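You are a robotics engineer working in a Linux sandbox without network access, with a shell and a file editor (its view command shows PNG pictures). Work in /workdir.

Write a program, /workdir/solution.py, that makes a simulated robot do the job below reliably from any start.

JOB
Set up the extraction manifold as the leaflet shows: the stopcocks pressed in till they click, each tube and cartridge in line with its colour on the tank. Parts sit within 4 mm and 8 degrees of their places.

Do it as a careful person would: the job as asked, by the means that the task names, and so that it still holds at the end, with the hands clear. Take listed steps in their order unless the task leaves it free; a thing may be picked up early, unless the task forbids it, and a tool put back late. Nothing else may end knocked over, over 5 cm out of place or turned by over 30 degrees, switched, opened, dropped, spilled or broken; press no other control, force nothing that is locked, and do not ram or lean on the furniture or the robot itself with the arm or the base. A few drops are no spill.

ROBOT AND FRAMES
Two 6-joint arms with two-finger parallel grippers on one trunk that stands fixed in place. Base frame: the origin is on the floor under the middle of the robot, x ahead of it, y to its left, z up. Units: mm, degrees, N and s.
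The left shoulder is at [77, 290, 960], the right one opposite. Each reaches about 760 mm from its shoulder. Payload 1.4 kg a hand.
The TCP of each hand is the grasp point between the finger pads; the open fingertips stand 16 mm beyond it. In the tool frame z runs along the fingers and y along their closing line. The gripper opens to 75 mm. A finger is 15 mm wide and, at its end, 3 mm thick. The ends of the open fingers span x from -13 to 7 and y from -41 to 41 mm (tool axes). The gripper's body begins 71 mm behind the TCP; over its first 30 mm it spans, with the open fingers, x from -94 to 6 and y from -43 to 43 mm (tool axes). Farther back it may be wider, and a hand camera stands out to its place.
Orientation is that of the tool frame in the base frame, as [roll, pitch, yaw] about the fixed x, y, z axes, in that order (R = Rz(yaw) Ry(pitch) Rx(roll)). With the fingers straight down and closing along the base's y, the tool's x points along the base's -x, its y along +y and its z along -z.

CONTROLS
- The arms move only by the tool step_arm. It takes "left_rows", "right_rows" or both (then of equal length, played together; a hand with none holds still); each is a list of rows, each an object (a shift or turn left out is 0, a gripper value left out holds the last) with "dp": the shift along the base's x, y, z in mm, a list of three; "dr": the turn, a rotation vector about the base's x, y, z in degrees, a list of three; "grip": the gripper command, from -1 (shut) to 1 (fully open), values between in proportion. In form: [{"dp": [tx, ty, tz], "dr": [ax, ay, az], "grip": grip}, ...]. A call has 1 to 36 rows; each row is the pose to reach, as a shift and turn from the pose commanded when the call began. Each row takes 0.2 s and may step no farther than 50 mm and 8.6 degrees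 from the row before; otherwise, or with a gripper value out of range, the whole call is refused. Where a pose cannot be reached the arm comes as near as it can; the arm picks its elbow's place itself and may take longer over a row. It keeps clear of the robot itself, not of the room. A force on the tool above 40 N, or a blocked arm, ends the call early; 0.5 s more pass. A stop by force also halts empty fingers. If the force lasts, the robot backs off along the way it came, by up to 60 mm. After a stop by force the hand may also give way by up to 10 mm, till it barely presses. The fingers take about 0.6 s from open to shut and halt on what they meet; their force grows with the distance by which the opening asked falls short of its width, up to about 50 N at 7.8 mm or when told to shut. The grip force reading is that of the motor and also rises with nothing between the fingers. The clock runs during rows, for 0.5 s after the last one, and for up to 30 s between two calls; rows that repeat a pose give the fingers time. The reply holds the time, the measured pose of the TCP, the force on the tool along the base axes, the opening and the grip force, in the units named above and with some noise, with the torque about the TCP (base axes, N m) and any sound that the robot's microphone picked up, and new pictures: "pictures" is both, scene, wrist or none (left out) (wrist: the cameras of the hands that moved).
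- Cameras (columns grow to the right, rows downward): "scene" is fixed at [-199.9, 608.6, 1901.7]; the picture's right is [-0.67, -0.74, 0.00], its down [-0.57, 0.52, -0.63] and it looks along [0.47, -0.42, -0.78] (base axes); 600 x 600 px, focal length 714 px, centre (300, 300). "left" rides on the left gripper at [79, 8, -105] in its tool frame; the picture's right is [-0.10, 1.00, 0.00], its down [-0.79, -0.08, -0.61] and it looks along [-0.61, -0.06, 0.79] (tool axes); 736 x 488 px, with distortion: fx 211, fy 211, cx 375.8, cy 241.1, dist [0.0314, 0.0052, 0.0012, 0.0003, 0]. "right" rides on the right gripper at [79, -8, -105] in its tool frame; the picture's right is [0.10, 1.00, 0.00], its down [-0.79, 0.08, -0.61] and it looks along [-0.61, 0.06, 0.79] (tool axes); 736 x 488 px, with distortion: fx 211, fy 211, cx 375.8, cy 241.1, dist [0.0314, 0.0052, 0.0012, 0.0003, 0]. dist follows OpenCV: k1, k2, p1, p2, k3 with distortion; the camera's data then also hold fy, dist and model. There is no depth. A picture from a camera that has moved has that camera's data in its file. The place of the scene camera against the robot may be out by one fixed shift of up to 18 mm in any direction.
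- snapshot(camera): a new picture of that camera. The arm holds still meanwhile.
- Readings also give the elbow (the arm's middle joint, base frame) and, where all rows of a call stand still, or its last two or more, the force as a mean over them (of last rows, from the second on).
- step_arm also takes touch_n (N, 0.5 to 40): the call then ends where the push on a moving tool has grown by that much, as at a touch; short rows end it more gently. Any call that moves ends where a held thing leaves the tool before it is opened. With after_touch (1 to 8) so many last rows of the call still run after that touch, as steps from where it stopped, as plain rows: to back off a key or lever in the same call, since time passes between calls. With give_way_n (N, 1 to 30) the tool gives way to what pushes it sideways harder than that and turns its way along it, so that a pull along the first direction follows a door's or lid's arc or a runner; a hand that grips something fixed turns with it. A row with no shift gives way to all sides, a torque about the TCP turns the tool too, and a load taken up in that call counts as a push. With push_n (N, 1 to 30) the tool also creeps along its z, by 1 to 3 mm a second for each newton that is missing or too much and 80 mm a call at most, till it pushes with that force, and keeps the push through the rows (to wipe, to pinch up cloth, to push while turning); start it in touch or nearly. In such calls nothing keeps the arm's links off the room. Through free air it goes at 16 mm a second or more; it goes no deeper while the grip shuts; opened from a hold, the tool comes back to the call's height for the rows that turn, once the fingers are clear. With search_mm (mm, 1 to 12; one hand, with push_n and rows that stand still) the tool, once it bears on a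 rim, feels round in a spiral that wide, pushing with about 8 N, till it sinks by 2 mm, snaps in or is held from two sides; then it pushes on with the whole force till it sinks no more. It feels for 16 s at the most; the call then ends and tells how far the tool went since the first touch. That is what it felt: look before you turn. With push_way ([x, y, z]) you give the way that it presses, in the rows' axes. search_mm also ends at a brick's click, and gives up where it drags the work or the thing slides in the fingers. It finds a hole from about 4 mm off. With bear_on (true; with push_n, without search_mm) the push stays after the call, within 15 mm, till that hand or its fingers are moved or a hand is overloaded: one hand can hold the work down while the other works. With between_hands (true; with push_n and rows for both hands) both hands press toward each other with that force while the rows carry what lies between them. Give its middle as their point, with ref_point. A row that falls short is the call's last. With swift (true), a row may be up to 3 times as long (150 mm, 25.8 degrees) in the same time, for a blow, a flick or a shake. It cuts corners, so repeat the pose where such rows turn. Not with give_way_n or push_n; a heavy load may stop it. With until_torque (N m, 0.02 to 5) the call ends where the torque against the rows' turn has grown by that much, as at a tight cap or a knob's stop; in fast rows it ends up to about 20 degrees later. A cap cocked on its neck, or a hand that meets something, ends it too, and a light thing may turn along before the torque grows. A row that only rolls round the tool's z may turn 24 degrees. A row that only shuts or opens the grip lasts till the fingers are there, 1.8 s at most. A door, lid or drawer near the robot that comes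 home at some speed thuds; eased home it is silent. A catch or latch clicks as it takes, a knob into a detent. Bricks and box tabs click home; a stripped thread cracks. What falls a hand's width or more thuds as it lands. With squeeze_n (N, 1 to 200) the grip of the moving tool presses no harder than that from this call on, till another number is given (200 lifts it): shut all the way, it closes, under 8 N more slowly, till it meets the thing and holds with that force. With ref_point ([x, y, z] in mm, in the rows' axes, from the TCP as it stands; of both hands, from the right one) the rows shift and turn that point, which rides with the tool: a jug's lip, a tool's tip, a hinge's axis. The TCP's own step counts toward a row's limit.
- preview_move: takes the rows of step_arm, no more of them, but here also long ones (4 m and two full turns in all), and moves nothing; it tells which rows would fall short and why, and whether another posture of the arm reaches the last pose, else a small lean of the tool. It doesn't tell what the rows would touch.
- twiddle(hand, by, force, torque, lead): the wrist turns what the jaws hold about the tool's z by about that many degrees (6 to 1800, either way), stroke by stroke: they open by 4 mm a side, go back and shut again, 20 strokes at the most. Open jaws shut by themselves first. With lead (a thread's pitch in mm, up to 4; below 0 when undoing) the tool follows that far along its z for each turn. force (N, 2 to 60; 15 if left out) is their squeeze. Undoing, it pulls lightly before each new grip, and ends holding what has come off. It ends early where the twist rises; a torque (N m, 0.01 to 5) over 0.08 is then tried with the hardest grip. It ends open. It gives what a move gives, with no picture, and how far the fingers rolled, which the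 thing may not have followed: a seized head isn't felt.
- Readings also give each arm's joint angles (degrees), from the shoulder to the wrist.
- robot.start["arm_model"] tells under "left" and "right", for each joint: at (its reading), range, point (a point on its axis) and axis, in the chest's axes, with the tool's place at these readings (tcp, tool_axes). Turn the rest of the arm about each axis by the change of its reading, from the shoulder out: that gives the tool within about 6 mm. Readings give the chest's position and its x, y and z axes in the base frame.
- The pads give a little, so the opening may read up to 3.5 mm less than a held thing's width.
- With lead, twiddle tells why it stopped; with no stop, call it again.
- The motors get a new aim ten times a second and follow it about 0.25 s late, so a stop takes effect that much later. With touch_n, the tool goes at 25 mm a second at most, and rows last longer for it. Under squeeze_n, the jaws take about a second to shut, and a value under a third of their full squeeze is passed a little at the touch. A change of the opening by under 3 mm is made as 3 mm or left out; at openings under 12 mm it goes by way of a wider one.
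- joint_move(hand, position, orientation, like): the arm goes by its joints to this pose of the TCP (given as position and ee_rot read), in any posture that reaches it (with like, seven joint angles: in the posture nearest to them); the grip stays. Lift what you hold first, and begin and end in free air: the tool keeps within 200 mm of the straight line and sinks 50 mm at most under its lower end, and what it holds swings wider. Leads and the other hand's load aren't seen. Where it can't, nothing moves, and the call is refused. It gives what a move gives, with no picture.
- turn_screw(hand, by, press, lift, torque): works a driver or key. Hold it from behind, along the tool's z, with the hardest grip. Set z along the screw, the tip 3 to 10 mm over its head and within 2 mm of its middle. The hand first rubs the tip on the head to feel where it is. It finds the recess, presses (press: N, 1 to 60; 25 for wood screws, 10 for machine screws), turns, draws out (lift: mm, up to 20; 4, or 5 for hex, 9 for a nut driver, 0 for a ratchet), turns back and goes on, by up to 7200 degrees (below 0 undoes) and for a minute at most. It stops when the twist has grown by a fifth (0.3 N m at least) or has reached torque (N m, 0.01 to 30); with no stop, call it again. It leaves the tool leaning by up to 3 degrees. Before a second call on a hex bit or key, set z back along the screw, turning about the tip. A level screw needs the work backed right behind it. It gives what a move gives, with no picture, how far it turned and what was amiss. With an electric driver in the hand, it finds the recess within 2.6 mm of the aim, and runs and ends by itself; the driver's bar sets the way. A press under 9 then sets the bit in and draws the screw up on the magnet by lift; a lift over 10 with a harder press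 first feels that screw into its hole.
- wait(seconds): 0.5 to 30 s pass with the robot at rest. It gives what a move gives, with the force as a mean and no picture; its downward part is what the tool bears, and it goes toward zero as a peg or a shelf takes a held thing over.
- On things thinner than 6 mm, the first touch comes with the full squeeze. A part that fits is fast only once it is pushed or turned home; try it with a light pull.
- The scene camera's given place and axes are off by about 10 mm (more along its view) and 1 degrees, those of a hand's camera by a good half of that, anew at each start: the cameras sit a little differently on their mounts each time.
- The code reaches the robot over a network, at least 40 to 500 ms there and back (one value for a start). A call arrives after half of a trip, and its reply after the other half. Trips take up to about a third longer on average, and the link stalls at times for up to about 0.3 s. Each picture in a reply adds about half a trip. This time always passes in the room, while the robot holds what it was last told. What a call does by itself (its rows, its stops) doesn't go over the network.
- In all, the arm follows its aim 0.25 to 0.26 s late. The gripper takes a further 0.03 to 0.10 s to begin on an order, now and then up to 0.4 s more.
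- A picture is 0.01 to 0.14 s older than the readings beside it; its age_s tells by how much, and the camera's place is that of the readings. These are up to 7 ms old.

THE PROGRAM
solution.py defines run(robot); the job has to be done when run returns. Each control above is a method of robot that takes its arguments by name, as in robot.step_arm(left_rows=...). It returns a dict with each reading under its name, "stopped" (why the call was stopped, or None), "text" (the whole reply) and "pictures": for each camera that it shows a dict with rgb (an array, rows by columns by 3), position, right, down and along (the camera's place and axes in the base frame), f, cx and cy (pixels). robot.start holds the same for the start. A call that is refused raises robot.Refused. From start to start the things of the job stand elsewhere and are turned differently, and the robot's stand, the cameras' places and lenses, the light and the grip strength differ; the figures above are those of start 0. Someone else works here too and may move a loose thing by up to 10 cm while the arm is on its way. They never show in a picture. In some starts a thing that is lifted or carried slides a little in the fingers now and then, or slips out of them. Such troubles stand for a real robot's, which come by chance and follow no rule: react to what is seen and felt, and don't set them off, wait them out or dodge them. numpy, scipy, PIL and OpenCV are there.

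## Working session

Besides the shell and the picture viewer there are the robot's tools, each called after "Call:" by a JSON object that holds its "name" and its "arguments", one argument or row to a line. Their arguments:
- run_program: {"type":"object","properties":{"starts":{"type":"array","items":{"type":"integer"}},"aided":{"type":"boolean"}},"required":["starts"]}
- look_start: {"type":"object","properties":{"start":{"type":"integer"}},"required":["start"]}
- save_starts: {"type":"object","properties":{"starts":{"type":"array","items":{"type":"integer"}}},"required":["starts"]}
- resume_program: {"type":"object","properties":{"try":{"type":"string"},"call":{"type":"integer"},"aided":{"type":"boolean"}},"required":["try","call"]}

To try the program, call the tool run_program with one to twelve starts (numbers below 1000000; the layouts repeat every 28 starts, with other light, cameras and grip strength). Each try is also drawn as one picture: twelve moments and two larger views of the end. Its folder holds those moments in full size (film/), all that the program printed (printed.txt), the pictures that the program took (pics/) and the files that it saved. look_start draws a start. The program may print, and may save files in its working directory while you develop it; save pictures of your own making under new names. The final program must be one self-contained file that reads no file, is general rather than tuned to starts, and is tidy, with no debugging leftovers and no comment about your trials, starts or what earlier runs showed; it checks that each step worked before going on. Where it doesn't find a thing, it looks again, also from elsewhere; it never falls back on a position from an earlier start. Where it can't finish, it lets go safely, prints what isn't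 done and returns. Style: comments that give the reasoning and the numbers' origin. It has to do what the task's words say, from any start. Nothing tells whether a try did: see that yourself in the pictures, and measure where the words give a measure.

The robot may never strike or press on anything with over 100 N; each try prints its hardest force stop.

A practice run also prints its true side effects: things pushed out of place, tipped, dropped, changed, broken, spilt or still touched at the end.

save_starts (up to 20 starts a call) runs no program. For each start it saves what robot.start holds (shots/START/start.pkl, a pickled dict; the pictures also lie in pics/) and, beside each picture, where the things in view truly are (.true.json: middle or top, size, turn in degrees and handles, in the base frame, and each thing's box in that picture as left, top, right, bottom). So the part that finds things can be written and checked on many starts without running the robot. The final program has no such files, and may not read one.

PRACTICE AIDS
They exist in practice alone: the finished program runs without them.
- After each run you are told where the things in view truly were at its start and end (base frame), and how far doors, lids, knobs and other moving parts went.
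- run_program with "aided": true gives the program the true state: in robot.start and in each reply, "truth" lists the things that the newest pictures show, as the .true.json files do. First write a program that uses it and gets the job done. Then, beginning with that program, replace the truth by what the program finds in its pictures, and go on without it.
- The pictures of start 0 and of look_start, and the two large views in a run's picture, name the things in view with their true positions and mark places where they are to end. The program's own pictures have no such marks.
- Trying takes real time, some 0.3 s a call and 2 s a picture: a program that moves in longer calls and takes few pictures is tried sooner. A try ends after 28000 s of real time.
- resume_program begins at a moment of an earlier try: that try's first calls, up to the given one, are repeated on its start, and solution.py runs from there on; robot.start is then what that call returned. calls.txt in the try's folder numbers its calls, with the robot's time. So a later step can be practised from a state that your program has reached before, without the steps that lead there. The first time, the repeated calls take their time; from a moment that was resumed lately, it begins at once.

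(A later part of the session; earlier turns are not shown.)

```bash
cd /workdir; cat src/f_job.py
```

```text
# ---------------------------------------------------------------- the job

class Seat:
    """A place for a part, on a base or (with none) on the table."""

    def __init__(self, base, local, entry, port=None, falls=(0,)):
        self.base, self.local = base, local
        self.port = port        # which of the tank's labels tells the colour that belongs here
        self.entry = entry      # how far above it the part first meets what takes it
        self.falls = falls      # how far above it the part may be let go

    def pose(self):
        return self.base.pose() @ self.local if self.base else self.local


class Part(Thing):
    """A thing to be put in. It is gripped on an upright round piece of it."""

    def __init__(self, world, name, shape, girth, height, depth, play=0.2, mass=0.0, twist=0.02):
        super().__init__(world, name, shape, play)
        self.girth = girth      # the diameter of the gripped piece
        self.height = height    # where the tool's axis crosses the part's
        self.depth = depth      # how far beyond the TCP that is
        self.mass = mass
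        self.twist = twist      # by how many degrees the fingers may turn it as they close or open
        self.keyed = twist > 1  # whether that turn shows, and so matters
        self.home = self.seat = None    # where it was taken from, and where it is to go
        self.fall = 0           # how far above its seat it is to be let go
        self.clicked = False

    def grasp(self, heading, tilt):
        """The tool in the part's frame."""
        return hand_pose(self.height * Z, heading, tilt) @ pose(-self.depth * Z)

    def slips(self):
        """Its steps in the fingers, in its own axes: a mm down, a mm forward, a degree about the closing line."""
        tool = inverse(self.pose()) @ self.parent.pose()
        across, down = tool[:3, 1], -self.pose()[2, :3]
        return np.array([np.r_[down, 0, 0, 0], np.r_[np.cross(down, across), 0, 0, 0],
                         np.r_[np.cross(apply(tool, self.depth * Z), np.radians(across)), across]])

    def slacken(self, swing):
        """Allows for a small slip in the fingers, and for a swing by that many degrees."""
        slips = self.slips() * np.array([[1], [0.2], [swing]])
        self.belief.cov[self.slot, self.slot] += slips.T @ slips
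        self.loosen([0.15, 0.15, 0.1, 0.15, 0.15, 0.2 * self.keyed])

    def lose(self):
        """It may also have dropped into its seat, or back to where it was taken from."""
        super().lose()
        sigmas = [0.5, 0.5, 2, 1, 1, self.twist] if self.small else [12, 12, 8, 4, 3, 8]
        for seat in (self.home, self.seat):
            if seat and seat.base and norm((seat.pose() - self.local)[:2, 3]) < 30:
                self.whereabouts.insert(0, (seat.base, seat.local, sigmas))


# Where a hand looks from, as x, y and z from a spot on the table, heading and tilt; y and heading count outward.
VIEWS = [(-115, 0, 230, 0, 20), (-90, 90, 190, 15, 15), (-90, -170, 200, -30, 30), (-40, -40, 190, 15, 35),
         (-130, -50, 280, 0, 15), (-110, -150, 280, 0, 30), (-110, 120, 260, 0, 30), (10, 30, 260, 0, 25)]


class Job:
    def __init__(self, robot):
        world = self.world = World()
        self.left, self.right = self.hands = [Hand(robot, world, name) for name in ("left", "right")]
        self.left.other, self.right.other = self.right, self.left
        self.tank = Thing(world, "tank", tank_shape(), 0.4)
        self.tube_board = Thing(world, "tube board", tube_board_shape(), 0.1)
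        self.cartridge_board = Thing(world, "cartridge board", cartridge_board_shape(), 0.1)
        self.rack = Part(world, "rack", rack_shape(), 13.8, 100, 3, 0.8, 0.15, 2)
        self.lid = Part(world, "lid", lid_shape(), 23.8, 55, 0, 1.0, 0.25, 2)
        self.tubes = [Part(world, "tube", tube_shape(), 16, 92, 6) for _ in SLOTS]
        self.stopcocks = [Part(world, "stopcock", stopcock_shape(), 12.4, 26, 7, twist=12) for _ in SLOTS]
        self.cartridges = [Part(world, "cartridge", cartridge_shape(), 19, 63, 5) for _ in SLOTS]
        for parts, board, y, z in ((self.tubes, self.tube_board, 0, 0), (self.cartridges, self.cartridge_board, 0, 0),
                                   (self.stopcocks, self.cartridge_board, COCK_ROW, COCK_FOOT)):
            for part, x in zip(parts, SLOTS):
                part.home, part.found = Seat(board, pose((x, y, MAT + z)), 40), True
                part.put(board, part.home.local, [0.3, 0.3, 0.2, 0.3, 0.3, min(part.twist, 2)])
        # The things lie across the bench, the tank in the middle; the search reaches 160 mm and 40 degrees each way.
        for thing, y, z in ((self.tank, 0, 0), (self.tube_board, 300, 0), (self.lid, 300, MAT),
                            (self.cartridge_board, -300, 0), (self.rack, -300, MAT)):
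            thing.whereabouts = [(None, pose((510, y, TABLE + z), -90 * Z), [80, 80, 0.2, 0.05, 0.05, 20])]

    # ------------------------------------------------------------ finding

    def find(self, hand, things, spot, least=2):
        """Looks over the table round a spot from one place after another. What does not show twice is lost."""
        sightings = dict.fromkeys(things, 0)
        for count, (x, y, z, heading, tilt) in enumerate(VIEWS):
            if count >= least and min(sightings.values()) >= 2:
                break
            view = hand_pose((spot[0] + x, spot[1] + hand.side * y, TABLE + z), hand.side * heading, tilt)[None]
            room = clearance(view, hand.skin(OPEN), self.world.obstacles(hand), 25)
            if hand.slack(view)[0] > hand.SLACK and room[0] >= 25:
                hand.travel(view[0], OPEN)
                if not hand.calibrated:
                    hand.calibrate()
                if hand.calibrated:
                    shares = hand.look(*(thing for thing in things if not (thing.small and thing.found)))
                    for thing in things:
                        sightings[thing] += shares.get(thing, 0) > 0.6
        for thing in things:
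            if sightings[thing] < 2 and thing.found:
                thing.lose()

    def survey(self):
        """Each hand looks over its side of the table and the middle. Four views apiece teach the arm's errors."""
        for hand, things in ((self.right, (self.cartridge_board, self.rack, self.tank)),
                             (self.left, (self.tube_board, self.lid, self.tank))):
            self.find(hand, things, (510, 300 * hand.side), 4)
            self.park(hand)

    def find_lost(self):
        """The nearer hand looks first, then the other one, as far as they are empty."""
        for thing in self.world.things:
            spot = thing.pose()[:2, 3]
            for hand in sorted(self.hands, key=lambda hand: -hand.side * spot[1]):
                if not thing.found and not hand.held:
                    self.park(hand.other)
                    self.find(hand, [thing], spot)
            if not thing.found:
                raise Setback(f"the {thing.name} is not found")

    def look(self, hands, *expected):
        """These hands look. The expected things must show, and no loose thing in view may have left its place."""
        best = {}
        for hand in hands:
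            for thing, share in hand.look().items():
                best[thing] = max(share, best.get(thing, 0))
        loose = [thing for thing in (self.tank, self.rack, self.lid) if thing.parent is None and thing in best]
        # A thing that bears others is borne out by them too.
        gone = [thing for thing in loose if max(best.get(member, 0) for member in self.world.family(thing)) < 0.25]
        gone += [thing for thing in expected if best.get(thing, 0) < (0.25 if thing.small else 0.35)]
        if gone:
            gone[0].lose()
            raise Setback(f"the {gone[0].name} is not where it should be")

    def park(self, hand):
        hand.travel(hand_pose((370, 430 * hand.side, 1000), 0, 30))

    # ------------------------------------------------------------ planning

    def effort(self, hand, part, T, grasps, lift, lean=0, falls=(0,)):
        """For each grasp of the part at T, how awkward it is, and by how much it is best held higher.

        It has to be steered up to `lift` above T, where it may have to lean by that many degrees to be in reach."""
        poses, obstacles = T @ grasps, self.world.obstacles(part, *self.hands)
        low, high, over_rim = (hand.slack(raised(poses, height)) - hand.SLACK
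                               for height in (0, lift, max(lift, TABLE + TANK_RIM + 15 - T[2, 3])))
        reached = (low > 4) & (high > -4.5 * lean) & (over_rim > -60)
        # The steering is steadier the more the elbow is bent, up to some 45 degrees or 30 mm more slack.
        strain = ((30 - high).clip(0, 30) / 10) ** 2 + (over_rim.clip(max=0) / 12) ** 2
        costs = np.full((len(falls), len(poses)), np.inf)
        for cost, fall in zip(costs, falls):
            room = clearance(raised(poses[reached], fall), hand.skin(part.girth + 6), obstacles, 7)
            cost[reached] = np.where(room > 0, 0.3 * (7 - room) ** 2 + 0.4 * fall, np.inf)
        # Near its shoulder, pointing away from it and downward, the arm presses best.
        outward = poses[:, :3, 3] - hand.points[0]
        askew = (heading_of(poses[:, :3, 2]) - heading_of(outward) + 180) % 360 - 180
        posture = (norm(outward, axis=1) / 250) ** 2 + (askew / 30) ** 2 + 5 * (1 + poses[:, 2, 2])
        return costs.min(0) + strain + posture, np.array(falls)[costs.argmin(0)]

    def plan(self, parts, seat):
        """Chooses one of the parts, the hand, the grasp and the fall: in reach at both ends and clear of all around.

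        A round part may arrive turned by any angle, so its frame is turned to make the same grasp hold at both ends."""
        headings, tilts = np.arange(-20, 201, 10.0), np.arange(20, 76, 5.0)
        grasps = parts[0].grasp(*grid(tilts, headings).T[::-1])
        spins = headings[:, None] - headings
        plans = []
        for hand in self.hands:
            at_seat, falls = (v.reshape(len(tilts), 1, -1) for v in
                              self.effort(hand, parts[0], seat.pose(), grasps, seat.entry + 10, 6, seat.falls))
            for part in parts:
                # The steeper the hand, the harder it can press: 25 N at 45 degrees, 35 N at 30. A second press needs that.
                again = part in self.stopcocks and part.parent is seat.base
                at_pick = self.effort(hand, part, part.pose(), grasps, 15 if again else 45)[0].reshape(len(tilts), -1, 1)
                total = at_pick + at_seat + 3 * again * tilts[:, None, None] + np.where(part.keyed & (spins != 0), np.inf, 0)
                t, p, s = np.unravel_index(total.argmin(), total.shape)
                plans.append((total.min(), part, hand, part.grasp(headings[s], tilts[t]), spins[p, s], falls[t, 0, s]))
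        cost, part, hand, grasp, spin, fall = min(plans, key=lambda plan: plan[0])
        if np.isinf(cost):
            raise Setback(f"the {part.name} or its place is out of reach")
        part.seat, part.fall = seat, fall
        return part, hand, grasp, pose(degrees=spin * Z)

    def watch(self, hand, part, grasp, seat):
        """Brings the idle hand's camera to where it sees the part's way in, best at right angles to the other camera."""
        stations = [part.pose()] + [raised(seat.pose(), height) for height in (0, seat.entry + 20)]
        busy = [(shape, T @ grasp) for T in stations for shape in (hand.other.fingers.shape, hand.other.gripper.shape)]
        standing = self.world.obstacles(part, *self.hands)
        place = apply(seat.pose(), (seat.entry + 5) * Z)
        # The place is to lie beside and below the fingers, which fill the middle of the picture.
        distances, sideways, headings, tilts = grid((160, 200, 250, 310), (-0.9, 0, 0.9), range(-60, 16, 15), (20, 35, 50)).T
        spots = distances[:, None] * unit(np.outer(sideways, X) - 0.35 * Y + Z)
        poses = hand_pose((0, 0, 0), hand.side * headings, tilts)
        poses[:, :3, 3] = place - np.einsum("nij,nj->ni", poses[:, :3, :3], apply(hand.lens, spots))
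        cameras = poses @ hand.lens
        eyes = cameras[:, :3, 3]
        other_sight = unit((place - (seat.pose() @ grasp @ hand.other.lens)[:3, 3])[:2])
        costs = distances / 60 + 3 * (unit((place - eyes)[:, :2]) @ other_sight) ** 2
        for shape, T in standing + busy[-2:]:
            costs += 3 * shape.hides(apply(inverse(T), place), apply(inverse(T), eyes), np.zeros(len(eyes)))
        if seat.base is self.tank:
            # The glass does not show, so the labels have to: inside the picture, and from the front.
            labels = apply(inverse(cameras) @ self.tank.pose(), grid(PORTS, [LABEL_Y], [LABEL_Z]))
            facing = (unit(labels) * (inverse(cameras) @ self.tank.pose())[:, None, :3, 1]).sum(2)
            costs -= 8 * ((np.abs(labels[..., :2]) < labels[..., 2:] * (1.5, 0.95)).all(2) * facing.clip(0, 0.7)).mean(1)
        # The hand keeps short of the leaflet behind the tank, above the tank's rim, and to its own side.
        x, y, z = poses[:, :3, 3].T
        free = (x < place[0] + 30) & (z > TABLE + TANK_RIM + 20) & (hand.side * (y - place[1]) > 50)
        free &= hand.slack(poses) > hand.SLACK
        obstacles = standing + busy + [(part.shape, T) for T in stations]
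        costs[~free] = np.inf
        costs[free] += 30 - clearance(poses[free], hand.skin(hand.width), obstacles, 30)
        if free.any():
            hand.travel(poses[costs.argmin()])
        else:
            self.park(hand)

    # ------------------------------------------------------------ handling a part

    def pick(self, hand, part, grasp, spin):
        hand.travel(raised(part.pose() @ spin @ grasp, 38), part.girth + 14)
        self.look([hand], part)
        if part.seat.port is not None and part.colour() != self.tank.colour(part.seat.port):
            part.seat = None
            raise Setback(f"seen from near, the {part.name} is {COLOUR_NAMES[part.colour()]}, unlike its label")
        hand.settle(raised(part.pose() @ spin @ grasp, 30), 1.5)
        hand.go(raised(part.pose() @ spin @ grasp, 1), 6)
        self.look([hand], part)
        hand.settle(part.pose() @ spin @ grasp, 0.8)
        hand.grip(0)
        if abs(hand.width - part.girth + 1) > 3:
            hand.grip(part.girth + 14)
            hand.withdraw()
            part.lose()
            raise Setback(f"the fingers have missed the {part.name}")
        base, T = part.parent, part.pose() @ spin
        if base is not part.seat.base:
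            part.home = Seat(base, inverse(base.pose()) @ T if base else T, 40)
        part.jolt()
        part.put(hand, inverse(hand.pose()) @ T, [0.8, 0.8, 1, 1.5, 1.5, part.twist])
        hand.look()
        hand.held, hand.load = part, part.mass

    def carry(self, hand, seat):
        part = hand.held
        hand.go(raised(hand.pose(), 45), 6)
        hand.look()
        hand.travel(raised(seat.pose(), seat.entry + 15) @ inverse(part.pose()) @ hand.pose())

    def lower(self, hand, T, entry, end):
        """Lowers the held part to that height over T, steering it as it goes, unless it comes to bear first."""
        part, lag, height = hand.held, 0, np.inf
        # A joint that sticks makes up for it at the next step; a lag that lasts is a push, of some 3 N at 6 mm.
        while lag < (6 if height < entry + 3 else 10):
            step = difference(T, part.pose())
            height = -step[2]
            if height < end + 0.7:
                break
            # Short steps where it enters and where it lands: each one also takes out some of the miss sideways.
            stride = min(2.5 if height > entry - 5 else np.clip(height - end - 4, 2.5, 12), height - end + 0.3)
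            hand.nudge(part.pose(), np.r_[0.7 * step[:2], -stride, 0.4 * step[3:]])
            lag = max(0, 0.85 * lag + part.pose()[2, 3] - T[2, 3] - height + stride)
        if lag > 3:
            hand.send([np.r_[(lag - 2) * Z, 0, 0, 0]] * 3)
            part.slacken(3)

    def gauge(self, hand, seat):
        """Where the held part is against a seat that it may just have touched."""
        if seat.base:
            seat.base.jolt()
        self.look([hand, hand.other])
        return difference(hand.held.pose(), seat.pose())

    def insert(self, hand, seat, fall, height):
        """Lines the held part up at that height over a seat and lowers it. Returns whether it has gone in.

        Where it lands on the rim, it goes up and aims anew."""
        part = hand.held
        for attempt in range(6):
            for _ in range(5):
                self.look([hand, hand.other])
                step = difference(raised(seat.pose(), height), part.pose())
                if norm(step[:2]) < 1.5 and abs(step[2]) < 3 and norm(step[3:]) < 1.5:
                    break
                hand.nudge(part.pose(), step)
            # Later attempts feel round in a spiral, in case the pictures mislead the same way each time.
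            aside = apply(pose(degrees=137 * attempt * Z), 0.5 * max(attempt - 1, 0) * X)
            self.lower(hand, pose(aside) @ seat.pose(), seat.entry, fall + 3)
            miss = self.gauge(hand, seat)
            # A tip has but 0.35 mm of play. The funnel round its hole guides it in once the push outdoes the joints' friction.
            if 5.5 <= miss[2] < seat.entry + 2 < 12 and norm(miss[:2]) < 3.2:
                hand.press(10)
                part.slacken(3)
                miss = self.gauge(hand, seat)
            # A tip that is as low as that, and over the hole, is in it. Beside the hole it would be 4 mm off or more.
            if miss[2] < fall + 5.5 and norm(miss[:2]) < 3.2 and norm(miss[3:]) < 6:
                self.lower(hand, seat.pose(), seat.entry, fall + 0.8)
                return True
            height = seat.entry + 8
            hand.go(raised(hand.pose(), height - miss[2]), 5)
        return False

    def release(self, hand, seat):
        part = hand.held
        hand.held, hand.load = None, 0
        hand.grip(part.girth + 7)
        part.put(seat.base, seat.local, [2 * part.play, 2 * part.play, 1, 0.5, 0.5, 1 if part.clicked else part.twist])
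        part.jolt()
        hand.withdraw()

    def put_back(self, hand):
        """Takes the held part back to where it was. Should that fail, it is set down on whatever is under it."""
        part, home = hand.held, hand.held.home
        try:
            self.park(hand.other)
            self.carry(hand, home)
            if part.small:
                self.watch(hand.other, part, inverse(part.pose()) @ hand.pose(), home)
            self.insert(hand, home, 0, home.entry + 8)
        finally:
            if hand.held:
                T = part.pose()
                self.lower(hand, raised(T, home.pose()[2, 3] - T[2, 3]), 0, 0.8)
                self.release(hand, home)

    # ------------------------------------------------------------ the steps

    def candidates(self, parts, seat):
        """The part that is meant for a seat, or else the free ones that are most like the port's label."""
        free = [part for part in parts if not part.seat]
        if free and seat.port is not None:
            colour = self.tank.colour(seat.port)
            likest = max(free, key=lambda part: unit(part.votes[0])[colour])
            free = [part for part in free if part.colour() == colour] or [likest]
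        return [part for part in parts if part.seat is seat] or free

    def misfit(self, part):
        """How a part misses its seat, if it does. The limits leave a fifth of the job's own for the pictures' errors."""
        if not part.found or not part.seat or part.parent is not part.seat.base:
            return "is not in its place"
        miss = difference(part.pose(), part.seat.pose())
        if norm(miss[:3]) > 3.2 or norm(miss[3:]) > 6.4:
            return f"sits {norm(miss[:3]):.1f} mm and {norm(miss[3:]):.1f} degrees off"

    def flaw(self, part):
        return self.misfit(part) or ("has not clicked" if part in self.stopcocks and not part.clicked else None)

    def set_in(self, parts, seat):
        """One try at a step, from whatever state the last one has left."""
        self.find_lost()
        parts = self.candidates(parts, seat)
        part, hand = parts[0], parts[0].carrier()
        # What has clicked in can be neither shifted nor turned.
        if not self.flaw(part) or part.clicked and not hand:
            return
        inside = part.parent is seat.base
        if hand:
            grasp = inverse(part.pose()) @ hand.pose()
        else:
            part, hand, grasp, spin = self.plan(parts, seat)
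        # The idle hand comes to watch as soon as the busy one is out of its way, and not while their arms would cross.
        crossing = not inside and hand.side * part.pose()[1, 3] < -100
        if inside:
            self.watch(hand.other, part, grasp, seat)
        elif crossing:
            self.park(hand.other)
        if not hand.held:
            self.pick(hand, part, grasp, spin)
        if crossing:
            self.carry(hand, seat)
            self.watch(hand.other, part, grasp, seat)
        elif not inside:
            self.watch(hand.other, part, grasp, seat)
            self.carry(hand, seat)
        # What only sits askew need not come out of its hole to be set right.
        if not part.clicked and not self.insert(hand, seat, part.fall, part.fall + 4 if inside else seat.entry + 8):
            self.put_back(hand)
            raise Setback(f"the {part.name} does not go in")
        if part in self.stopcocks and not part.clicked:
            hand.press(36)
        self.release(hand, seat)
        self.look([hand, hand.other], part)
        if self.flaw(part):
            raise Setback(f"the {part.name} {self.flaw(part)}")

    def inspect(self):
        """Looks once more at all that stands on the tank."""
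        self.park(self.right)
        self.find(self.left, [self.lid] + self.stopcocks + self.cartridges, self.tank.pose()[:2, 3] - 40 * X[:2])

    def persist(self, action, *arguments):
        for tries_left in reversed(range(6)):
            try:
                return action(*arguments)
            except Setback as setback:
                print("Setback:", setback)
                if not tries_left:
                    raise

    def assemble(self):
        """The leaflet's steps. Each row is filled from its far end, so that the hand does not reach over what stands."""
        self.persist(self.survey)
        # Next to the tank's end walls the fingers have no room at full depth; there a tube slides the last bit.
        lower = [([self.rack], Seat(self.tank, pose(TANK_FLOOR * Z), TANK_RIM - TANK_FLOOR, None, (0, 3)))]
        lower += [(self.tubes, Seat(self.rack, pose((x, 0, RACK_FLOOR)), RACK_TOP - RACK_FLOOR, port, (0, 6, 12)))
                  for port, x in enumerate(PORTS)][::-1]
        upper = [([self.lid], Seat(self.tank, pose(LID_SEAT * Z), LID_UNDERSIDE))]
        upper += [(self.stopcocks, Seat(self.lid, pose((x, 0, PORT_TOP - COCK_TIP)), COCK_TIP)) for x in PORTS]
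        # Work on a base may shift it, so the rack is checked again under its tubes, and all on top at the end.
        for step in lower + lower + upper:
            self.persist(self.set_in, *step)
        for port, stopcock in enumerate(sorted(self.stopcocks, key=lambda part: part.seat.local[0, 3])):
            upper.append((self.cartridges, Seat(stopcock, pose((COCK_TOP - CARTRIDGE_TIP) * Z), CARTRIDGE_TIP, port)))
            self.persist(self.set_in, *upper[-1])
        self.persist(self.inspect)
        for step in upper:
            self.persist(self.set_in, *step)

    def finish(self, hand):
        if hand.held:
            self.put_back(hand)
        self.park(hand)

    def report(self):
        for parts in ([self.rack], self.tubes, [self.lid], self.stopcocks, self.cartridges):
            flaws = [flaw for flaw in map(self.flaw, parts) if flaw]
            for flaw in dict.fromkeys(flaws):
                print(f"Not done: {parts[0].name} {flaw} ({flaws.count(flaw)} of {len(parts)})")


def run(robot):
    job = Job(robot)
    for action in (job.assemble, lambda: job.persist(job.finish, job.right), lambda: job.persist(job.finish, job.left)):
        try:
            action()
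        except (Setback, robot.Refused) as trouble:
            print("Given up:", trouble)
    job.report()
```

```bash
cd /workdir; cat src/a_head.py src/e_hand.py
```

```text
import cv2
import numpy as np
from scipy.linalg import block_diag
from scipy.ndimage import grey_dilation
from scipy.spatial import ConvexHull
from scipy.spatial.transform import Rotation

X, Y, Z = np.eye(3)
norm = np.linalg.norm


class Setback(Exception):
    """A step has gone wrong. Looking again and trying anew may mend it."""


# ---------------------------------------------------------------- poses

def pose(position=(0, 0, 0), degrees=(0, 0, 0)):
    """The matrix of a position and a rotation vector, or a stack of them."""
    shape = np.shape(degrees)
    T = np.zeros(np.broadcast_shapes(np.shape(position), shape)[:-1] + (4, 4))
    T[..., :3, :3] = Rotation.from_rotvec(np.radians(degrees).reshape(-1, 3)).as_matrix().reshape(shape + (3,))
    T[..., :3, 3], T[..., 3, 3] = position, 1
    return T


def frame(position, axes):
    """The pose whose axes are the given columns, squared up."""
    return pose(position, Rotation.from_matrix(axes).as_rotvec(degrees=True))


def turn_of(T):
    return Rotation.from_matrix(T[..., :3, :3]).as_rotvec(degrees=True)


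def inverse(T):
    return np.linalg.inv(T)


def apply(T, points):
    return np.asarray(points, float) @ np.swapaxes(T[..., :3, :3], -1, -2) + (T[:3, 3] if T.ndim == 2 else T[:, None, :3, 3])


def difference(T, start):
    """The shift and the turn, both in the base's axes, that lead from start to T."""
    return np.concatenate([T[..., :3, 3] - start[..., :3, 3], turn_of(T @ inverse(start))], -1)


def moved(T, step):
    """T after a shift and a turn about its own origin, both in the base's axes; or after each of many."""
    step = np.asarray(step, float)
    return pose(T[..., :3, 3] + step[..., :3], step[..., 3:]) @ pose(-T[..., :3, 3]) @ T


def raised(T, height):
    return pose(np.multiply.outer(height, Z)) @ T


def heading_of(v):
    return np.degrees(np.arctan2(v[..., 1], v[..., 0]))


def unit(v):
    return v / (norm(v, axis=-1, keepdims=True) + 1e-12)


def twists(position, axes):
    """What a mm along each axis and a degree about each do: columns of (speed at the origin, spin)."""
    (x, y, z), columns = position, np.zeros((6, 6))
    columns[:3, :3], columns[3:, 3:] = axes[:3, :3], np.radians(axes[:3, :3])
    columns[:3, 3:] = [[0, -z, y], [z, 0, -x], [-y, x, 0]] @ columns[3:, 3:]
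    return columns


def grid(*axes):
    return np.stack(np.meshgrid(*axes, indexing="ij"), -1).reshape(-1, len(axes))


# ---------------------------------------------------------------- moving the hands

def hand_pose(position, heading, tilt):
    """The tool with its fingers leaning from straight down by tilt toward heading, and closing level."""
    return pose(position, np.multiply.outer(heading, Z)) @ pose(degrees=np.multiply.outer(180 - np.array(tilt), Y))


def between(start, end, spacing):
    """Poses along the straight way from start to end, at most that many mm, or a quarter as many degrees, apart."""
    step = difference(end, start)
    count = int(max(norm(step[:3]), 4 * norm(step[3:])) / spacing) + 1
    return moved(start, np.outer(np.arange(1, count + 1) / count, step))


def clearance(poses, points, obstacles, enough):
    """For each pose of a tool, how near these points of it come to the table or an obstacle; `enough` at the most."""
    places = apply(poses, points).reshape(-1, 3)
    nearest = np.minimum(places[:, 2] - TABLE, enough)
    for shape, T in obstacles:
        corners = apply(T, np.vstack([hull.points for hull, _, _ in shape.solids]))
        near = ((places > corners.min(0) - enough) & (places < corners.max(0) + enough)).all(1)
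        nearest[near] = np.minimum(nearest[near], shape.distance(apply(inverse(T), places[near]), enough))
    return nearest.reshape(len(poses), len(points)).min(1)


class Hand(Arm):
    """An arm that moves its true tool, as the filter knows it, and keeps off the things that are known."""

    # A straight elbow has to swing far for a millimetre, which jerks the hand. This much slack keeps it bent by 28 degrees.
    SLACK = 16

    def __init__(self, robot, world, name):
        super().__init__(world.belief, name, robot.start)
        self.robot, self.world = robot, world
        self.side = 1 if name == "left" else -1
        self.other, self.calibrated = None, False
        self.fingers = Thing(world, "fingers", finger_shape(self.width))
        self.gripper = Thing(world, "gripper", gripper_shape())
        for part in (self.fingers, self.gripper):
            part.parent, part.found = self, True
        self.finger_skin, self.gripper_skin = finger_shape(0.02).skin(4), self.gripper.shape.skin(14)

    def send(self, steps, width=None, **options):
        grip = {} if width is None else {"grip": float(np.clip(2 * width / OPEN - 1, -1, 1))}
        rows = [{"dp": step[:3].tolist(), "dr": step[3:].tolist(), **grip} for step in np.array(steps, float)]
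        reply = self.robot.step_arm(**{self.name + "_rows": rows}, **options)
        for hand in (self, self.other):
            hand.read(reply)
        self.fingers.shape = finger_shape(self.width)
        part = self.held
        # The pads give by up to 3.5 mm; fingers that are nearer than that hold nothing.
        if part and self.width < part.girth - 5:
            self.held, self.load = None, 0
            part.lose()
            raise Setback(f"the {part.name} has slipped out of the fingers")
        if part and any(sound in str(reply.get("heard")) for sound in ("snap", "click")):
            part.clicked = True
        return reply

    def grip(self, width):
        return self.send(np.zeros((2, 6)), width)

    def steps_to(self, goals):
        """The rows that lead to these true poses. They count from the reading, so the arm's present sag is kept."""
        readings = inverse(self.error(self.solve(goals)[0])) @ moved(goals, -self.belief.mean[self.rest])
        return difference(readings, self.reading)

    def eased(self, goal):
        """The goal, or if that would stretch the arm too far, the goal leant back about the held part's foot."""
        foot = pose((inverse(self.pose()) @ self.held.pose())[:3, 3]) if self.held else np.eye(4)
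        axis = unit(np.cross(goal[:3, 3] - self.points[0], Z))
        for _ in range(3):
            lack = self.SLACK - self.slack(goal[None])[0]
            # The wrist is some 260 mm from the foot, so a degree gains 4.5 mm.
            if 0.5 < lack < np.inf:
                goal = moved(goal @ foot, np.r_[0, 0, 0, axis * lack / 4.5]) @ inverse(foot)
        return goal

    def go(self, goal, pace=25, **options):
        """Straight to a pose, at that many mm a row."""
        goal = self.eased(goal)
        while True:
            way = between(self.pose(), goal, pace)
            if self.send(self.steps_to(way[:36]), **options)["stopped"]:
                raise Setback(f"the {self.name} hand has met something on its way")
            if len(way) <= 36:
                return

    def nudge(self, T, step):
        """Shifts and turns the pose T, which rides with the tool. Two more rows let the joints stop creeping."""
        steps = self.steps_to(between(self.pose(), self.eased(moved(T, step) @ inverse(T) @ self.pose()), 5))
        if self.send(np.vstack([steps, steps[-1], steps[-1]]))["stopped"]:
            raise Setback(f"the {self.name} hand is blocked")

    def settle(self, goal, within):
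        """The joints stick and slip by about 1 mm, so this repeats small moves till one of them ends near enough."""
        for _ in range(6):
            step = difference(self.eased(goal), self.pose())
            if norm(step[:2]) < within and abs(step[2]) < 1 + within and norm(step[3:]) < 0.5 + within / 2:
                return
            self.nudge(self.pose(), 0.7 * step)

    def press(self, most):
        """Pushes straight down, harder and harder till the held part clicks in or that force is reached, and eases off.

        The wrist is twenty times as soft as the elbow, so a hand that is just sent lower pushes along its slant and
        tips the tank. Instead each joint is aimed off by what its share of an upright force takes."""
        angles, (tool, points, axes) = self.angles, self.links(self.angles[None])
        give = np.degrees(np.cross(axes[0], tool[0, :3, 3] - points[0]) / 1000 / self.STIFFNESS[:, None])
        offsets, demand = [np.zeros(6)], np.zeros(3)
        for force in np.arange(0, most, 2.0):
            demand += 2 * Z + (0.2, 0.2, 0.4) * (force * Z - self.force)
            offset = difference(self.links((angles - give @ demand)[None])[0][0], tool[0])
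            # With its aim 140 mm or 30 degrees away the arm counts as blocked, and at 40 N it stops.
            share = max(norm(offset[:3]) / 130, norm(offset[3:]) / 28, 1)
            step = difference(moved(tool[0], offset / share), moved(tool[0], offsets[-1]))
            if self.send(np.outer([1 / 3, 2 / 3, 1, 1, 1], step))["stopped"]:
                return
            offsets.append(offset / share)
            if self.held.clicked or share > 1 or norm(self.force) > 34:
                break
        self.send(difference(moved(tool[0], offsets[::-1] + offsets[:1]), moved(tool[0], offsets[-1])))

    def skin(self, width):
        apart = np.sign(self.finger_skin[:, 1:2]) * width / 2 * Y
        return np.vstack([self.finger_skin + apart, self.gripper_skin])

    def travel(self, goal, width=None):
        """Straight, or else up, across and down: the lowest way on which hand and load pass everything by 15 mm."""
        here, obstacles = self.pose(), self.world.obstacles(self)
        points = self.skin(max(self.width, width or 0))
        if self.held:
            points = np.vstack([points, apply(inverse(here) @ self.held.pose(), self.held.shape.skin(12))])
        for level in min(here[2, 3], goal[2, 3]) + np.arange(0, 400, 12):
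            up, over = (self.eased(raised(T, max(level - T[2, 3], 0))) for T in (here, goal))
            way = np.concatenate([up[None], between(up, over, 15)])
            room = clearance(way, points, obstacles, 15)
            # Where an end of it lies between things, the way may narrow toward that end, down to 6 mm.
            needs = [max(room[end] - 1, 6) + 0.25 * norm(way[:, :3, 3] - way[end, :3, 3], axis=1) for end in (0, -1)]
            if (room >= np.minimum(np.minimum(*needs), 15)).all():
                break
        else:
            raise Setback(f"the {self.name} hand finds no free way")
        for leg, grip in ((up, None), (over, width), (goal, None)):
            if norm(difference(leg, self.pose())) > 5 or grip:
                self.go(leg, width=grip)

    def withdraw(self):
        """Draws the open fingers 40 mm away from what they stand around: backward if that is as free, else upward."""
        here, obstacles = self.pose(), self.world.obstacles(self)
        ways = [between(here, goal, 8) for goal in (here @ pose(-40 * Z), raised(here, 40))]
        self.go(max(ways, key=lambda way: clearance(way, self.skin(self.width), obstacles, 3).sum())[-1], 6)

    def picture(self):
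        return self.world.see(self, self.send(np.zeros((1, 6)), pictures="wrist")["pictures"][self.name])

    def look(self, *sought):
        """Takes a picture, searches it for the sought things, and learns from all that it shows.

        Returns for each thing in view the share of its outline that is borne out."""
        picture, world = self.picture(), self.world
        if self.held:
            self.held.slacken(0.3)
        found = [member for thing in sought if world.seek(self, picture, thing) for member in world.family(thing)]
        shares = world.absorb(self, picture, skip=found + [self.other.fingers])
        # The small parts show few edges; their colour in its place proves as much.
        shares.update(dict.fromkeys(world.read_marks(self, picture) | set(found), 1))
        return shares

    def calibrate(self):
        """Finds the camera's true mount from the outline of the open fingers."""
        picture, prior = self.picture(), self.belief.mean
        for shift in grid((0, -6, 6), (0, -6, 6)):
            self.belief.mean = prior.copy()
            self.belief.mean[self.mount][:2] += shift
            cov, tally = self.world.fit(self, picture, [self.fingers], prior, 10)
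            due, agree = tally[self.fingers]
            if agree > 0.85 * due:
                self.belief.cov, self.calibrated = cov, True
                return
        self.belief.mean = prior
```

```bash
cd /workdir; cat src/d_world.py
```

```text
# ---------------------------------------------------------------- what is known, and how well

class Belief:
    """All that is not known exactly, as the mean and covariance of one Kalman filter."""

    def __init__(self):
        self.mean, self.cov = np.zeros(0), np.zeros((0, 0))

    def add(self, sigmas):
        self.cov = block_diag(self.cov, np.diag(np.square(sigmas)))
        self.mean = np.r_[self.mean, np.zeros(len(sigmas))]
        return slice(len(self.mean) - len(sigmas), len(self.mean))

    def loosen(self, slot, sigmas):
        self.cov[slot, slot] += np.diag(np.square(sigmas))

    def fade(self, slot, keep, sigmas):
        """Keeps that share of what is known of a slot and fills up with fresh doubt."""
        self.mean[slot] *= keep
        self.cov[slot] *= keep
        self.cov[:, slot] *= keep
        self.loosen(slot, np.sqrt(1 - keep ** 2) * np.array(sigmas))


class Arm:
    """Where an arm's tool and camera truly are, given its readings.

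    The readings are off by a shifted base, an offset in each joint, a sag that grows with each joint's load, and a
    small rest that changes as the arm moves. The filter learns all of these from the pictures."""

    REST = [0.6] * 3 + [0.1] * 3
    SOFTNESS = np.array([0, 0.03, 0.03, 0.35, 0.9, 0])     # degrees per N m
    STIFFNESS = np.array([200, 350, 200, 10, 10, 10])      # N m per radian by which a motor is kept from its aim
    MASSES = np.array([1.2, 0.85, 0.46, 0.35, 0.75])       # kg: upper arm, forearm, two wrist links, hand

    def __init__(self, belief, name, start):
        self.belief, self.name = belief, name
        model = start["arm_model"][name]
        self.joints = [k for k, (low, high) in enumerate(model["range"]) if high > low]
        self.zero, self.limits, points, axes = (np.array(model[key], float)[self.joints]
                                                for key in ("at", "range", "point", "axis"))
        chest = frame(start["chest position"], np.transpose(start["chest axes"]))
        self.points, self.axes = apply(chest, points), unit(axes) @ chest[:3, :3].T
        self.home = chest @ frame(model["tcp"], np.transpose(model["tool_axes"]))
        self.base = belief.add([8, 5, 8, 0.4, 1, 0.2])
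        self.offsets = belief.add([1.2, 1.2, 1.2, 2.6, 1.8, 3])
        self.softness = belief.add([0.001, 0.02, 0.02, 0.1, 0.4, 0.001])
        self.mount = belief.add([4, 4, 7, 0.5, 0.5, 0.5])
        self.rest = belief.add(self.REST)
        self.bloom = belief.add([0.15])     # pixels by which light spreads over an edge
        self.held, self.load = None, 0.0
        self.greys = []                     # the table's colour in each of its pictures
        self.reading = self.placed_for = None
        self.read(start)

    def read(self, reply):
        turn = Rotation.from_euler("xyz", reply[self.name + "_ee_rot"], degrees=True).as_rotvec(degrees=True)
        reading = pose(reply[self.name + "_position"], turn)
        if self.reading is not None:
            step = difference(reading, self.reading)
            # Gear play turns over within the first millimetres of a move; the remainder changes with the posture.
            travel = norm(step[:3]) + 4 * norm(step[3:])
            self.belief.fade(self.rest, np.exp(-0.02 - 0.2 * np.tanh(travel / 4) - travel / 150), self.REST)
        self.reading = reading
        self.angles = np.array(reply[self.name + "_joint angles"], float)[self.joints]
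        self.width = reply[self.name + "_width"]
        self.force = np.array(reply.get(self.name + "_mean force", reply[self.name + "_force"]))
        data = (reply.get("pictures") or {}).get(self.name)
        if data:
            self.lens = inverse(reading) @ frame(data["position"], np.transpose([data[k] for k in ("right", "down", "along")]))

    def links(self, angles):
        """For rows of joint angles: the tool's pose, and a point and the axis of each joint."""
        turns = pose(self.points, (angles - self.zero)[..., None] * self.axes) @ pose(-self.points)
        for k in range(1, 6):
            turns[:, k] = turns[:, k - 1] @ turns[:, k]
        axes = np.einsum("nkij,kj->nki", turns[..., :3, :3], self.axes)
        return turns[:, 5] @ self.home, np.einsum("nkij,kj->nki", turns[..., :3, :3], self.points) + turns[..., :3, 3], axes

    def torques(self, angles):
        tool, points, axes = self.links(angles)
        centres = np.concatenate([(points[:, 1:4] + points[:, 2:5]) / 2, points[:, 5:],
                                  apply(tool, [(-44, 0, -110), (0, 0, 0)])], 1)
        weights = -9.81e-3 * np.outer(np.r_[self.MASSES, self.load], Z)
        moments = np.cross(centres[:, None] - points[:, :, None], weights)
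        return np.einsum("njlk,njk,jl->nj", moments, axes, np.triu(np.ones((6, 6)), -1))

    def true_angles(self, angles):
        mean = self.belief.mean
        return angles + mean[self.offsets] + (self.SOFTNESS + mean[self.softness]) * self.torques(angles)

    def stand(self):
        return moved(pose(self.points[0]), self.belief.mean[self.base]) @ pose(-self.points[0])

    def error(self, angles):
        """What turns a read pose into the true one, at rows of joint angles."""
        return self.stand() @ self.links(self.true_angles(angles))[0] @ inverse(self.links(angles)[0])

    def place(self):
        """The tool's true pose, and its twist per unit of each unknown."""
        state = np.r_[self.belief.mean, self.angles, self.reading.ravel(), self.load].tobytes()
        if state != self.placed_for:
            angles, stand = self.angles[None], self.stand()
            _, points, axes = self.links(self.true_angles(angles))
            points, spins = apply(stand, points[0]), np.radians(axes[0] @ stand[:3, :3].T)
            T = moved(self.error(angles)[0] @ self.reading, self.belief.mean[self.rest])
            rate = np.zeros((6, len(self.belief.mean)))
            rate[:, self.base] = twists(points[0], np.eye(3))
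            rate[:, self.offsets] = np.hstack([np.cross(points, spins), spins]).T
            rate[:, self.softness] = rate[:, self.offsets] * self.torques(angles)
            rate[:, self.rest] = twists(T[:3, 3], np.eye(3))
            self.placed_for, self.placed = state, (T, rate)
        return self.placed[0].copy(), self.placed[1].copy()

    def pose(self):
        return self.place()[0]

    def camera(self):
        T, rate = self.place()
        T = T @ self.lens @ pose(*self.belief.mean[self.mount].reshape(2, 3))
        rate[:, self.mount] = twists(T[:3, 3], T)
        return T, rate

    def solve(self, goals):
        """The joint angles that bring the true tool to each goal, and by how many mm each is missed."""
        angles = np.tile(self.angles, (len(goals), 1))
        scale = np.array([1, 1, 1, 3.5, 3.5, 3.5])      # a degree counts as its arc at the hand's length
        for k in range(24):
            if k in (0, 12):
                wanted = inverse(self.error(angles)) @ goals
            tool, points, axes = self.links(angles)
            miss = difference(wanted, tool) * scale
            rate = np.concatenate([np.cross(np.radians(axes), tool[:, None, :3, 3] - points), axes], 2) * scale
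            step = np.linalg.solve(rate @ rate.swapaxes(1, 2) + 0.02 * np.eye(6), rate @ miss[..., None])[..., 0]
            step *= np.minimum(1, 20 / (np.abs(step).max(1, keepdims=True) + 1e-9))
            # Ten degrees are kept spare at each joint's ends, for steering and for a part that has swung in the fingers.
            angles = np.clip(angles + step, self.limits[:, 0] + 10, self.limits[:, 1] - 10)
        return angles, norm(miss, axis=1)

    def slack(self, goals):
        """By how many mm the arm is short of full stretch at each goal. Minus infinity beyond a joint's range."""
        angles, miss = self.solve(goals)
        tool, points, _ = self.links(angles)
        wrists = (inverse(self.error(angles)) @ goals @ inverse(tool) @ pose(points[:, 3]))[:, :3, 3]
        slack = norm(np.diff(self.points[1:4], axis=0), axis=1).sum() - norm(wrists - points[:, 1], axis=1)
        return np.where((miss < 1) | (slack < 3), slack, -np.inf)


class Thing:
    """A rigid thing that rests on the table, on another thing, or in a hand."""

    def __init__(self, world, name, shape, play=0.0):
        self.belief, self.name, self.shape = world.belief, name, shape
        self.play = play        # how many mm a touch may shift it on what it rests on
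        self.slot = self.belief.add([0.02] * 6)
        self.parent, self.local = None, np.eye(4)
        self.found = False
        self.whereabouts = []   # while it is not found: where it may be, as arguments of put
        self.small = len(shape.marks) == 1              # mostly white or clear, and told by its one coloured piece
        self.votes = np.zeros((len(shape.marks), 3))    # how blue, green and yellow its marks have looked
        world.things.append(self)

    def put(self, parent, local, sigmas):
        """Expects it at that pose on the parent, give or take that many mm and degrees along its own axes."""
        self.parent, self.local = parent, local
        self.belief.fade(self.slot, 0, sigmas)

    def loosen(self, sigmas):
        self.belief.loosen(self.slot, sigmas)

    def jolt(self):
        """Allows for a touch, which may have shifted it and all that it rests on."""
        self.loosen(self.play * np.array([1, 1, 0.1, 0.05, 0.05, 0.5]))
        if isinstance(self.parent, Thing):
            self.parent.jolt()

    def place(self):
        T, rate = self.parent.place() if self.parent else (np.eye(4), np.zeros((6, len(self.belief.mean))))
        expected = T @ self.local
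        T = expected @ pose(*self.belief.mean[self.slot].reshape(2, 3))
        rate[:, self.slot] = twists(T[:3, 3], expected)
        return T, rate

    def pose(self):
        T = self.local @ pose(*self.belief.mean[self.slot].reshape(2, 3))
        return self.parent.pose() @ T if self.parent else T

    def lose(self):
        """Gives up its place. Someone may have moved it by up to 100 mm, on the table or onto a board."""
        T = self.pose()
        if not self.small:
            level = pose(np.r_[T[:2, 3], TABLE + MAT / 2], heading_of(T[:3, 0]) * Z)
            self.whereabouts.insert(0, (None, level, [55, 55, 4, 1, 1, 20]))
        self.put(None, T, [0.02] * 6)
        self.found = False

    def carrier(self):
        """The arm that it moves with, if any."""
        return self.parent.carrier() if isinstance(self.parent, Thing) else self.parent

    def colour(self, mark=0):
        return self.votes[mark].argmax()

    def known(self):
        return self.found and (not isinstance(self.parent, Thing) or self.parent.known())


class World:
    """Fits the things' outlines to the pictures, and thereby the arms' errors too."""

    def __init__(self):
        self.belief, self.things = Belief(), []
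        self.random = np.random.default_rng(0)

    def obstacles(self, *but):
        """Shape and pose of all that is known, but for these things and the things of these hands."""
        return [(thing.shape, thing.pose()) for thing in self.things
                if thing.known() and thing not in but and thing.carrier() not in but]

    def hidden(self, eye, points, owners):
        """Which points, each on the thing with that index, cannot be seen from the eye."""
        hidden = np.zeros(len(points), bool)
        for index, thing in enumerate(self.things):
            if thing.known():
                back = inverse(thing.pose())
                hidden |= thing.shape.hides(apply(back, eye), apply(back, points), np.where(owners == index, -0.3, 0.5))
        return hidden

    def outlines(self, camera, picture, things):
        """For the edge points that the camera should see: owner, place, pixel, normal, tone, and how many pixels
        each moves along its normal per mm."""
        eye, back = camera[:3, 3], inverse(camera)
        rows = [np.zeros((0, 11))]
        for thing in things:
            T = thing.pose()
            own = thing.shape.outline(apply(inverse(T), eye))
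            rows.append(np.column_stack([apply(T, own[:, :3]), own[:, 3:6] @ T[:3, :3].T, own[:, 6:9] @ T[:3, :3].T,
                                         own[:, 9], np.full(len(own), self.things.index(thing))]))
        rows = np.vstack(rows)
        seen = apply(back, rows[:, :3])
        # Beyond 480 mm the parts are too few pixels wide to tell one edge from the next.
        rows = rows[(seen[:, 2] > 30) & (norm(seen, axis=1) < 480) & picture.shows(picture.pixels(seen))]
        rows = rows[~self.hidden(eye, rows[:, :3], rows[:, 10])]
        places = rows[:, :3]
        pixels = picture.pixels(apply(back, places))
        slopes = np.stack([(picture.pixels(apply(back, places + 0.1 * axis)) - pixels) / 0.1 for axis in (X, Y, Z)], 2)
        normals = unit(np.einsum("nij,nj->ni", slopes, rows[:, 3:6]))[:, ::-1] * (1, -1)
        normals *= np.sign(np.einsum("ni,nij,nj->n", normals, slopes, rows[:, 6:9]))[:, None]
        return rows[:, 10].astype(int), places, pixels, normals, rows[:, 9].astype(int), np.einsum("ni,nij->nj", normals, slopes)

    def fit(self, arm, picture, things, prior, widest):
        """One update of the filter, iterated from the present mean with a narrowing search for each edge.

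        Returns the new covariance and, for each thing, how many edge points were due and how many agree."""
        belief = self.belief
        information = inverse(belief.cov)
        for narrowing in (1, 0.8, 0.55, 0.35, 0.2, 0.1, 0.1):
            camera, camera_rate = arm.camera()
            owners, places, pixels, normals, tones, slopes = self.outlines(camera, picture, things)
            total, pull, tally = information.copy(), information @ (prior - belief.mean), {}
            for index in np.unique(owners):
                thing, own = self.things[index], owners == index
                rate = np.vstack([thing.place()[1] - camera_rate, np.eye(len(prior))[arm.bloom]])
                rows = np.column_stack([slopes[own], np.cross(places[own], slopes[own]), np.ones(own.sum())])
                doubt = np.sqrt(((rows @ (rate @ belief.cov @ rate.T)) * rows).sum(1))
                spread = np.hypot(np.minimum(1.3 * doubt, widest) * narrowing, 0.8)
                offsets, rows[:, 6] = picture.find_edges(pixels[own], normals[own], tones[own], spread)
                misses = np.nan_to_num(offsets - rows[:, 6] * belief.mean[arm.bloom], nan=1e3)
                noise = np.hypot(0.5 * spread, 0.2 * norm(slopes[own], axis=1))
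                # A thing's edge points share their errors: together they count as 30 at the most.
                weights = min(1, 30 / own.sum()) / (1 + (misses / noise) ** 2 / 2) ** 2 / noise ** 2
                total += rate.T @ (rows.T * weights @ rows) @ rate
                pull += rate.T @ (rows.T @ (weights * misses))
                telling = (tones[own] == VIVID) | (not thing.small)
                tally[thing] = (telling.sum(), (np.abs(misses) < 2 * noise)[telling].sum())
            belief.mean = belief.mean + np.linalg.solve(total, pull)
        cov = inverse(total)
        return (cov + cov.T) / 2, tally

    def doubt(self, arm, thing):
        """The shift and turn of a thing against a camera, per unit of each unknown, and their covariance."""
        T, rate = thing.place()
        rate = np.linalg.solve(twists(T[:3, 3], np.eye(3)), rate - arm.camera()[1])
        return rate, rate @ self.belief.cov @ rate.T

    def best_step(self, arm, picture, things, slot, steps):
        """Tries out steps of a slot's unknowns that are too long for the fit, which would catch on the wrong edges.

        Returns the one that suits the picture best, and whether it does so far better than staying."""
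        camera, camera_rate = arm.camera()
        _, places, pixels, normals, tones, slopes = self.outlines(camera, picture, things)
        if len(places) < 15:
            return np.zeros(6), False
        rows = np.column_stack([slopes, np.cross(places, slopes)]) @ (things[0].place()[1] - camera_rate)[:, slot]
        steps = np.vstack([np.zeros(6), steps])
        shifts = steps @ rows.T
        support = picture.support(pixels, normals, tones, shifts)
        best = (support - 0.1 * norm(steps, axis=1)).argmax()
        # What is within a pixel, the fit finds by itself.
        return steps[best], support[best] > 1.2 * support[(shifts ** 2).mean(1) < 1].max() + 4

    def jump(self, arm, picture, things, slot, steps):
        """Takes the best of these steps if it is clearly called for. Returns whether it was."""
        step, called_for = self.best_step(arm, picture, things, slot, steps)
        if called_for:
            self.belief.mean[slot] += step
            self.belief.cov[slot, slot] += np.outer(step, step) / 9
            self.belief.loosen(slot, 0.6 * steps.any(0))
        return called_for

    def absorb(self, arm, picture, skip):
        """Learns from all the things whose outlines can be foreseen well. Returns the share of each that agrees."""
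        eye, shares = arm.camera()[0][:3, 3], {}
        things = [thing for thing in self.things if thing.known() and thing not in skip and
                  np.sqrt(np.trace(self.doubt(arm, thing)[1][:3, :3])) < 0.04 * norm(thing.pose()[:3, 3] - eye)]
        # After a long move the arm may be up to 6 mm from where it is thought to be.
        self.jump(arm, picture, [thing for thing in things if not thing.carrier()], arm.rest,
                  grid(*[np.arange(-6, 7.0)] * 3, [0], [0], [0]))
        # A held part may have slid down in the fingers, or swung between them on touching something.
        for part in things:
            if part.carrier() and part is part.carrier().held:
                steps = grid(np.arange(-4, 25), np.arange(-4, 5), np.arange(-18, 19)) @ part.slips()
                for _ in range(3):
                    if not self.jump(arm, picture, [part], part.slot, steps):
                        break
        prior = self.belief.mean
        while True:
            self.belief.mean = prior
            cov, tally = self.fit(arm, picture, things, prior, 8)
            shares.update({thing: agree / due for thing, (due, agree) in tally.items() if due >= 10})
            # What has been moved would only mislead: fit again without it.
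            astray = [thing for thing in things if shares.get(thing, 1) < 0.35]
            if not astray:
                self.belief.cov = cov
                return shares
            things = [thing for thing in things if thing not in astray]

    def family(self, thing):
        return [thing] + [member for child in self.things if child.parent is thing and child.found
                          for member in self.family(child)]

    def guesses(self, arm, picture, thing, count):
        """The poses within its doubt at which a thing's marks suit the picture best, in the camera's frame."""
        T, back = thing.pose(), inverse(arm.camera()[0])
        marks = [(apply(inverse(T) @ member.pose(), place), look, sign)
                 for member in self.family(thing) for place, look, sign in member.shape.marks]
        kinds = [(look, sign) for _, look, sign in marks]
        maps = {look: cv2.GaussianBlur(picture.looks[look], (0, 0), 1.5) for look, _ in kinds}
        root = np.linalg.cholesky(self.doubt(arm, thing)[1])

        def score(draws):
            poses, total = (back @ moved(T, draws @ root.T))[:, :3], -0.002 * (draws ** 2).sum(1)
            for place, look, sign in marks:
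                pixels = picture.pixels(poses @ np.r_[place, 1])
                column, row = np.clip(pixels.round(), 0, picture.size - 1).astype(int).T
                total += sign * np.where(picture.shows(pixels), maps[look][row, column], 0.3) / kinds.count((look, sign)) ** 0.5
            return total

        draws = self.random.uniform(-2, 2, (count, 6))
        draws = draws[np.argsort(-score(draws))[:600]]
        # Each of the best climbs by itself, so that a row's likeness to itself one place on cannot win.
        for size in np.geomspace(8, 1, 12):
            trials = draws + self.random.normal(size=(12,) + draws.shape) * np.minimum(
                size * np.array([1, 1, 1, 0.5, 0.5, 0.5]) / np.diag(root), 0.5) * (np.arange(12) > 0)[:, None, None]
            scores = score(trials.reshape(-1, 6)).reshape(12, -1)
            draws = trials[scores.argmax(0), np.arange(len(draws))]
        steps, best = (draws @ root.T)[np.argsort(-scores.max(0))], []
        while len(steps) and len(best) < 3:
            best.append(back @ moved(T, steps[0]))
            steps = steps[norm((steps - steps[0]) * (1, 1, 0.3, 0.3, 0.3, 1), axis=1) > 10]
        return best

    def search(self, arm, picture, thing, count=150000):
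        """Looks for a thing anywhere within its doubt. Returns whether it was found."""
        belief, was_found = self.belief, thing.found
        prior, results = belief.mean, []
        thing.found = True
        for guess in self.guesses(arm, picture, thing, count):
            belief.mean = prior
            for _ in range(3):
                rate, cov = self.doubt(arm, thing)
                belief.mean = belief.mean + belief.cov @ rate.T @ np.linalg.solve(
                    cov, difference(arm.camera()[0] @ guess, thing.pose()))
            # The marks place it to within some 5 mm; its edges do the rest.
            for size in (5, 3, 2, 1):
                steps = self.random.normal(size=(3000, 6)) * size * (1, 1, 1, 0.4, 0.4, 0.4)
                belief.mean[thing.slot] += self.best_step(arm, picture, self.family(thing), thing.slot, steps)[0]
            cov, tally = self.fit(arm, picture, self.family(thing), prior, 2.5)
            due, agree = np.sum([(0, 0)] + list(tally.values()), 0)
            results.append((agree - (0.4 * due + 2 if thing.small else 0.55 * due + 8), belief.mean, cov))
        surplus, mean, cov = max(results, key=lambda result: result[0])
        belief.mean, belief.cov, thing.found = (mean, cov, True) if surplus > 0 else (prior, belief.cov, was_found)
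        return surplus > 0

    def seek(self, arm, picture, thing):
        """Searches round a thing's place or, if that is not known, at each of its whereabouts."""
        if thing.found:
            return self.search(arm, picture, thing)
        for place in thing.whereabouts:
            thing.put(*place)
            if self.search(arm, picture, thing):
                return True
        return False

    def see(self, arm, data):
        picture, back = Picture(data), inverse(arm.camera()[0])
        table = apply(back, grid(np.arange(330, 660, 15.0), np.arange(-400, 450, 15.0), [TABLE]))
        pixels = picture.pixels(table)
        pixels = pixels[picture.shows(pixels) & (table[:, 2] > 0)]
        if len(pixels) > 100 or not arm.greys:
            arm.greys.append(np.median(picture.sample(pixels[None])[0], 0))
        # The exposure changes from picture to picture, the cast does not. The boards are as red as the table.
        picture.classify(np.median([grey / grey[0] for grey in arm.greys], 0) * arm.greys[-1][0])
        return picture

    def read_marks(self, arm, picture):
        """Notes the colours of the labels and the bands. Returns the small parts whose colour shows where it should."""
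        camera, shown = arm.camera()[0], set()
        marks = [(thing, index, look, apply(thing.pose(), place)) for thing in self.things if thing.known()
                 for index, (place, look, sign) in enumerate(thing.shape.marks) if sign > 0 and look in (RED, COLOURED)]
        places = np.reshape([mark[3] for mark in marks], (-1, 3))
        pixels = picture.pixels(apply(inverse(camera), places))
        # The marks lie inside their parts, so the line of sight is tested from 10 mm beside them on.
        sights = camera[:3, 3] - places
        nearer = places + 10 * sights / norm(sights * (1, 1, 0.35), axis=1, keepdims=True)
        clear = picture.shows(pixels) & ~self.hidden(camera[:3, 3], nearer, np.full(len(places), -1))
        for k in np.flatnonzero(clear):
            (thing, index, look, place), (column, row) = marks[k], pixels[k].round().astype(int)
            red, green, blue = picture.rgb[row, column]
            # Yellow has half a lead in green and green half a lead in yellow, so the greatest lead tells all three.
            leads = np.array([2 * blue - red - green, 2 * green - red - blue, red + green - 2 * blue])
            thing.votes[index] += leads / (red + green + blue + 40) * (150 / norm(place - camera[:3, 3])) ** 2
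            if thing.small and picture.looks[look if look == RED else thing.colour(),
                                             row - 2:row + 3, column - 2:column + 3].max() > 0.7:
                shown.add(thing)
        return shown
```

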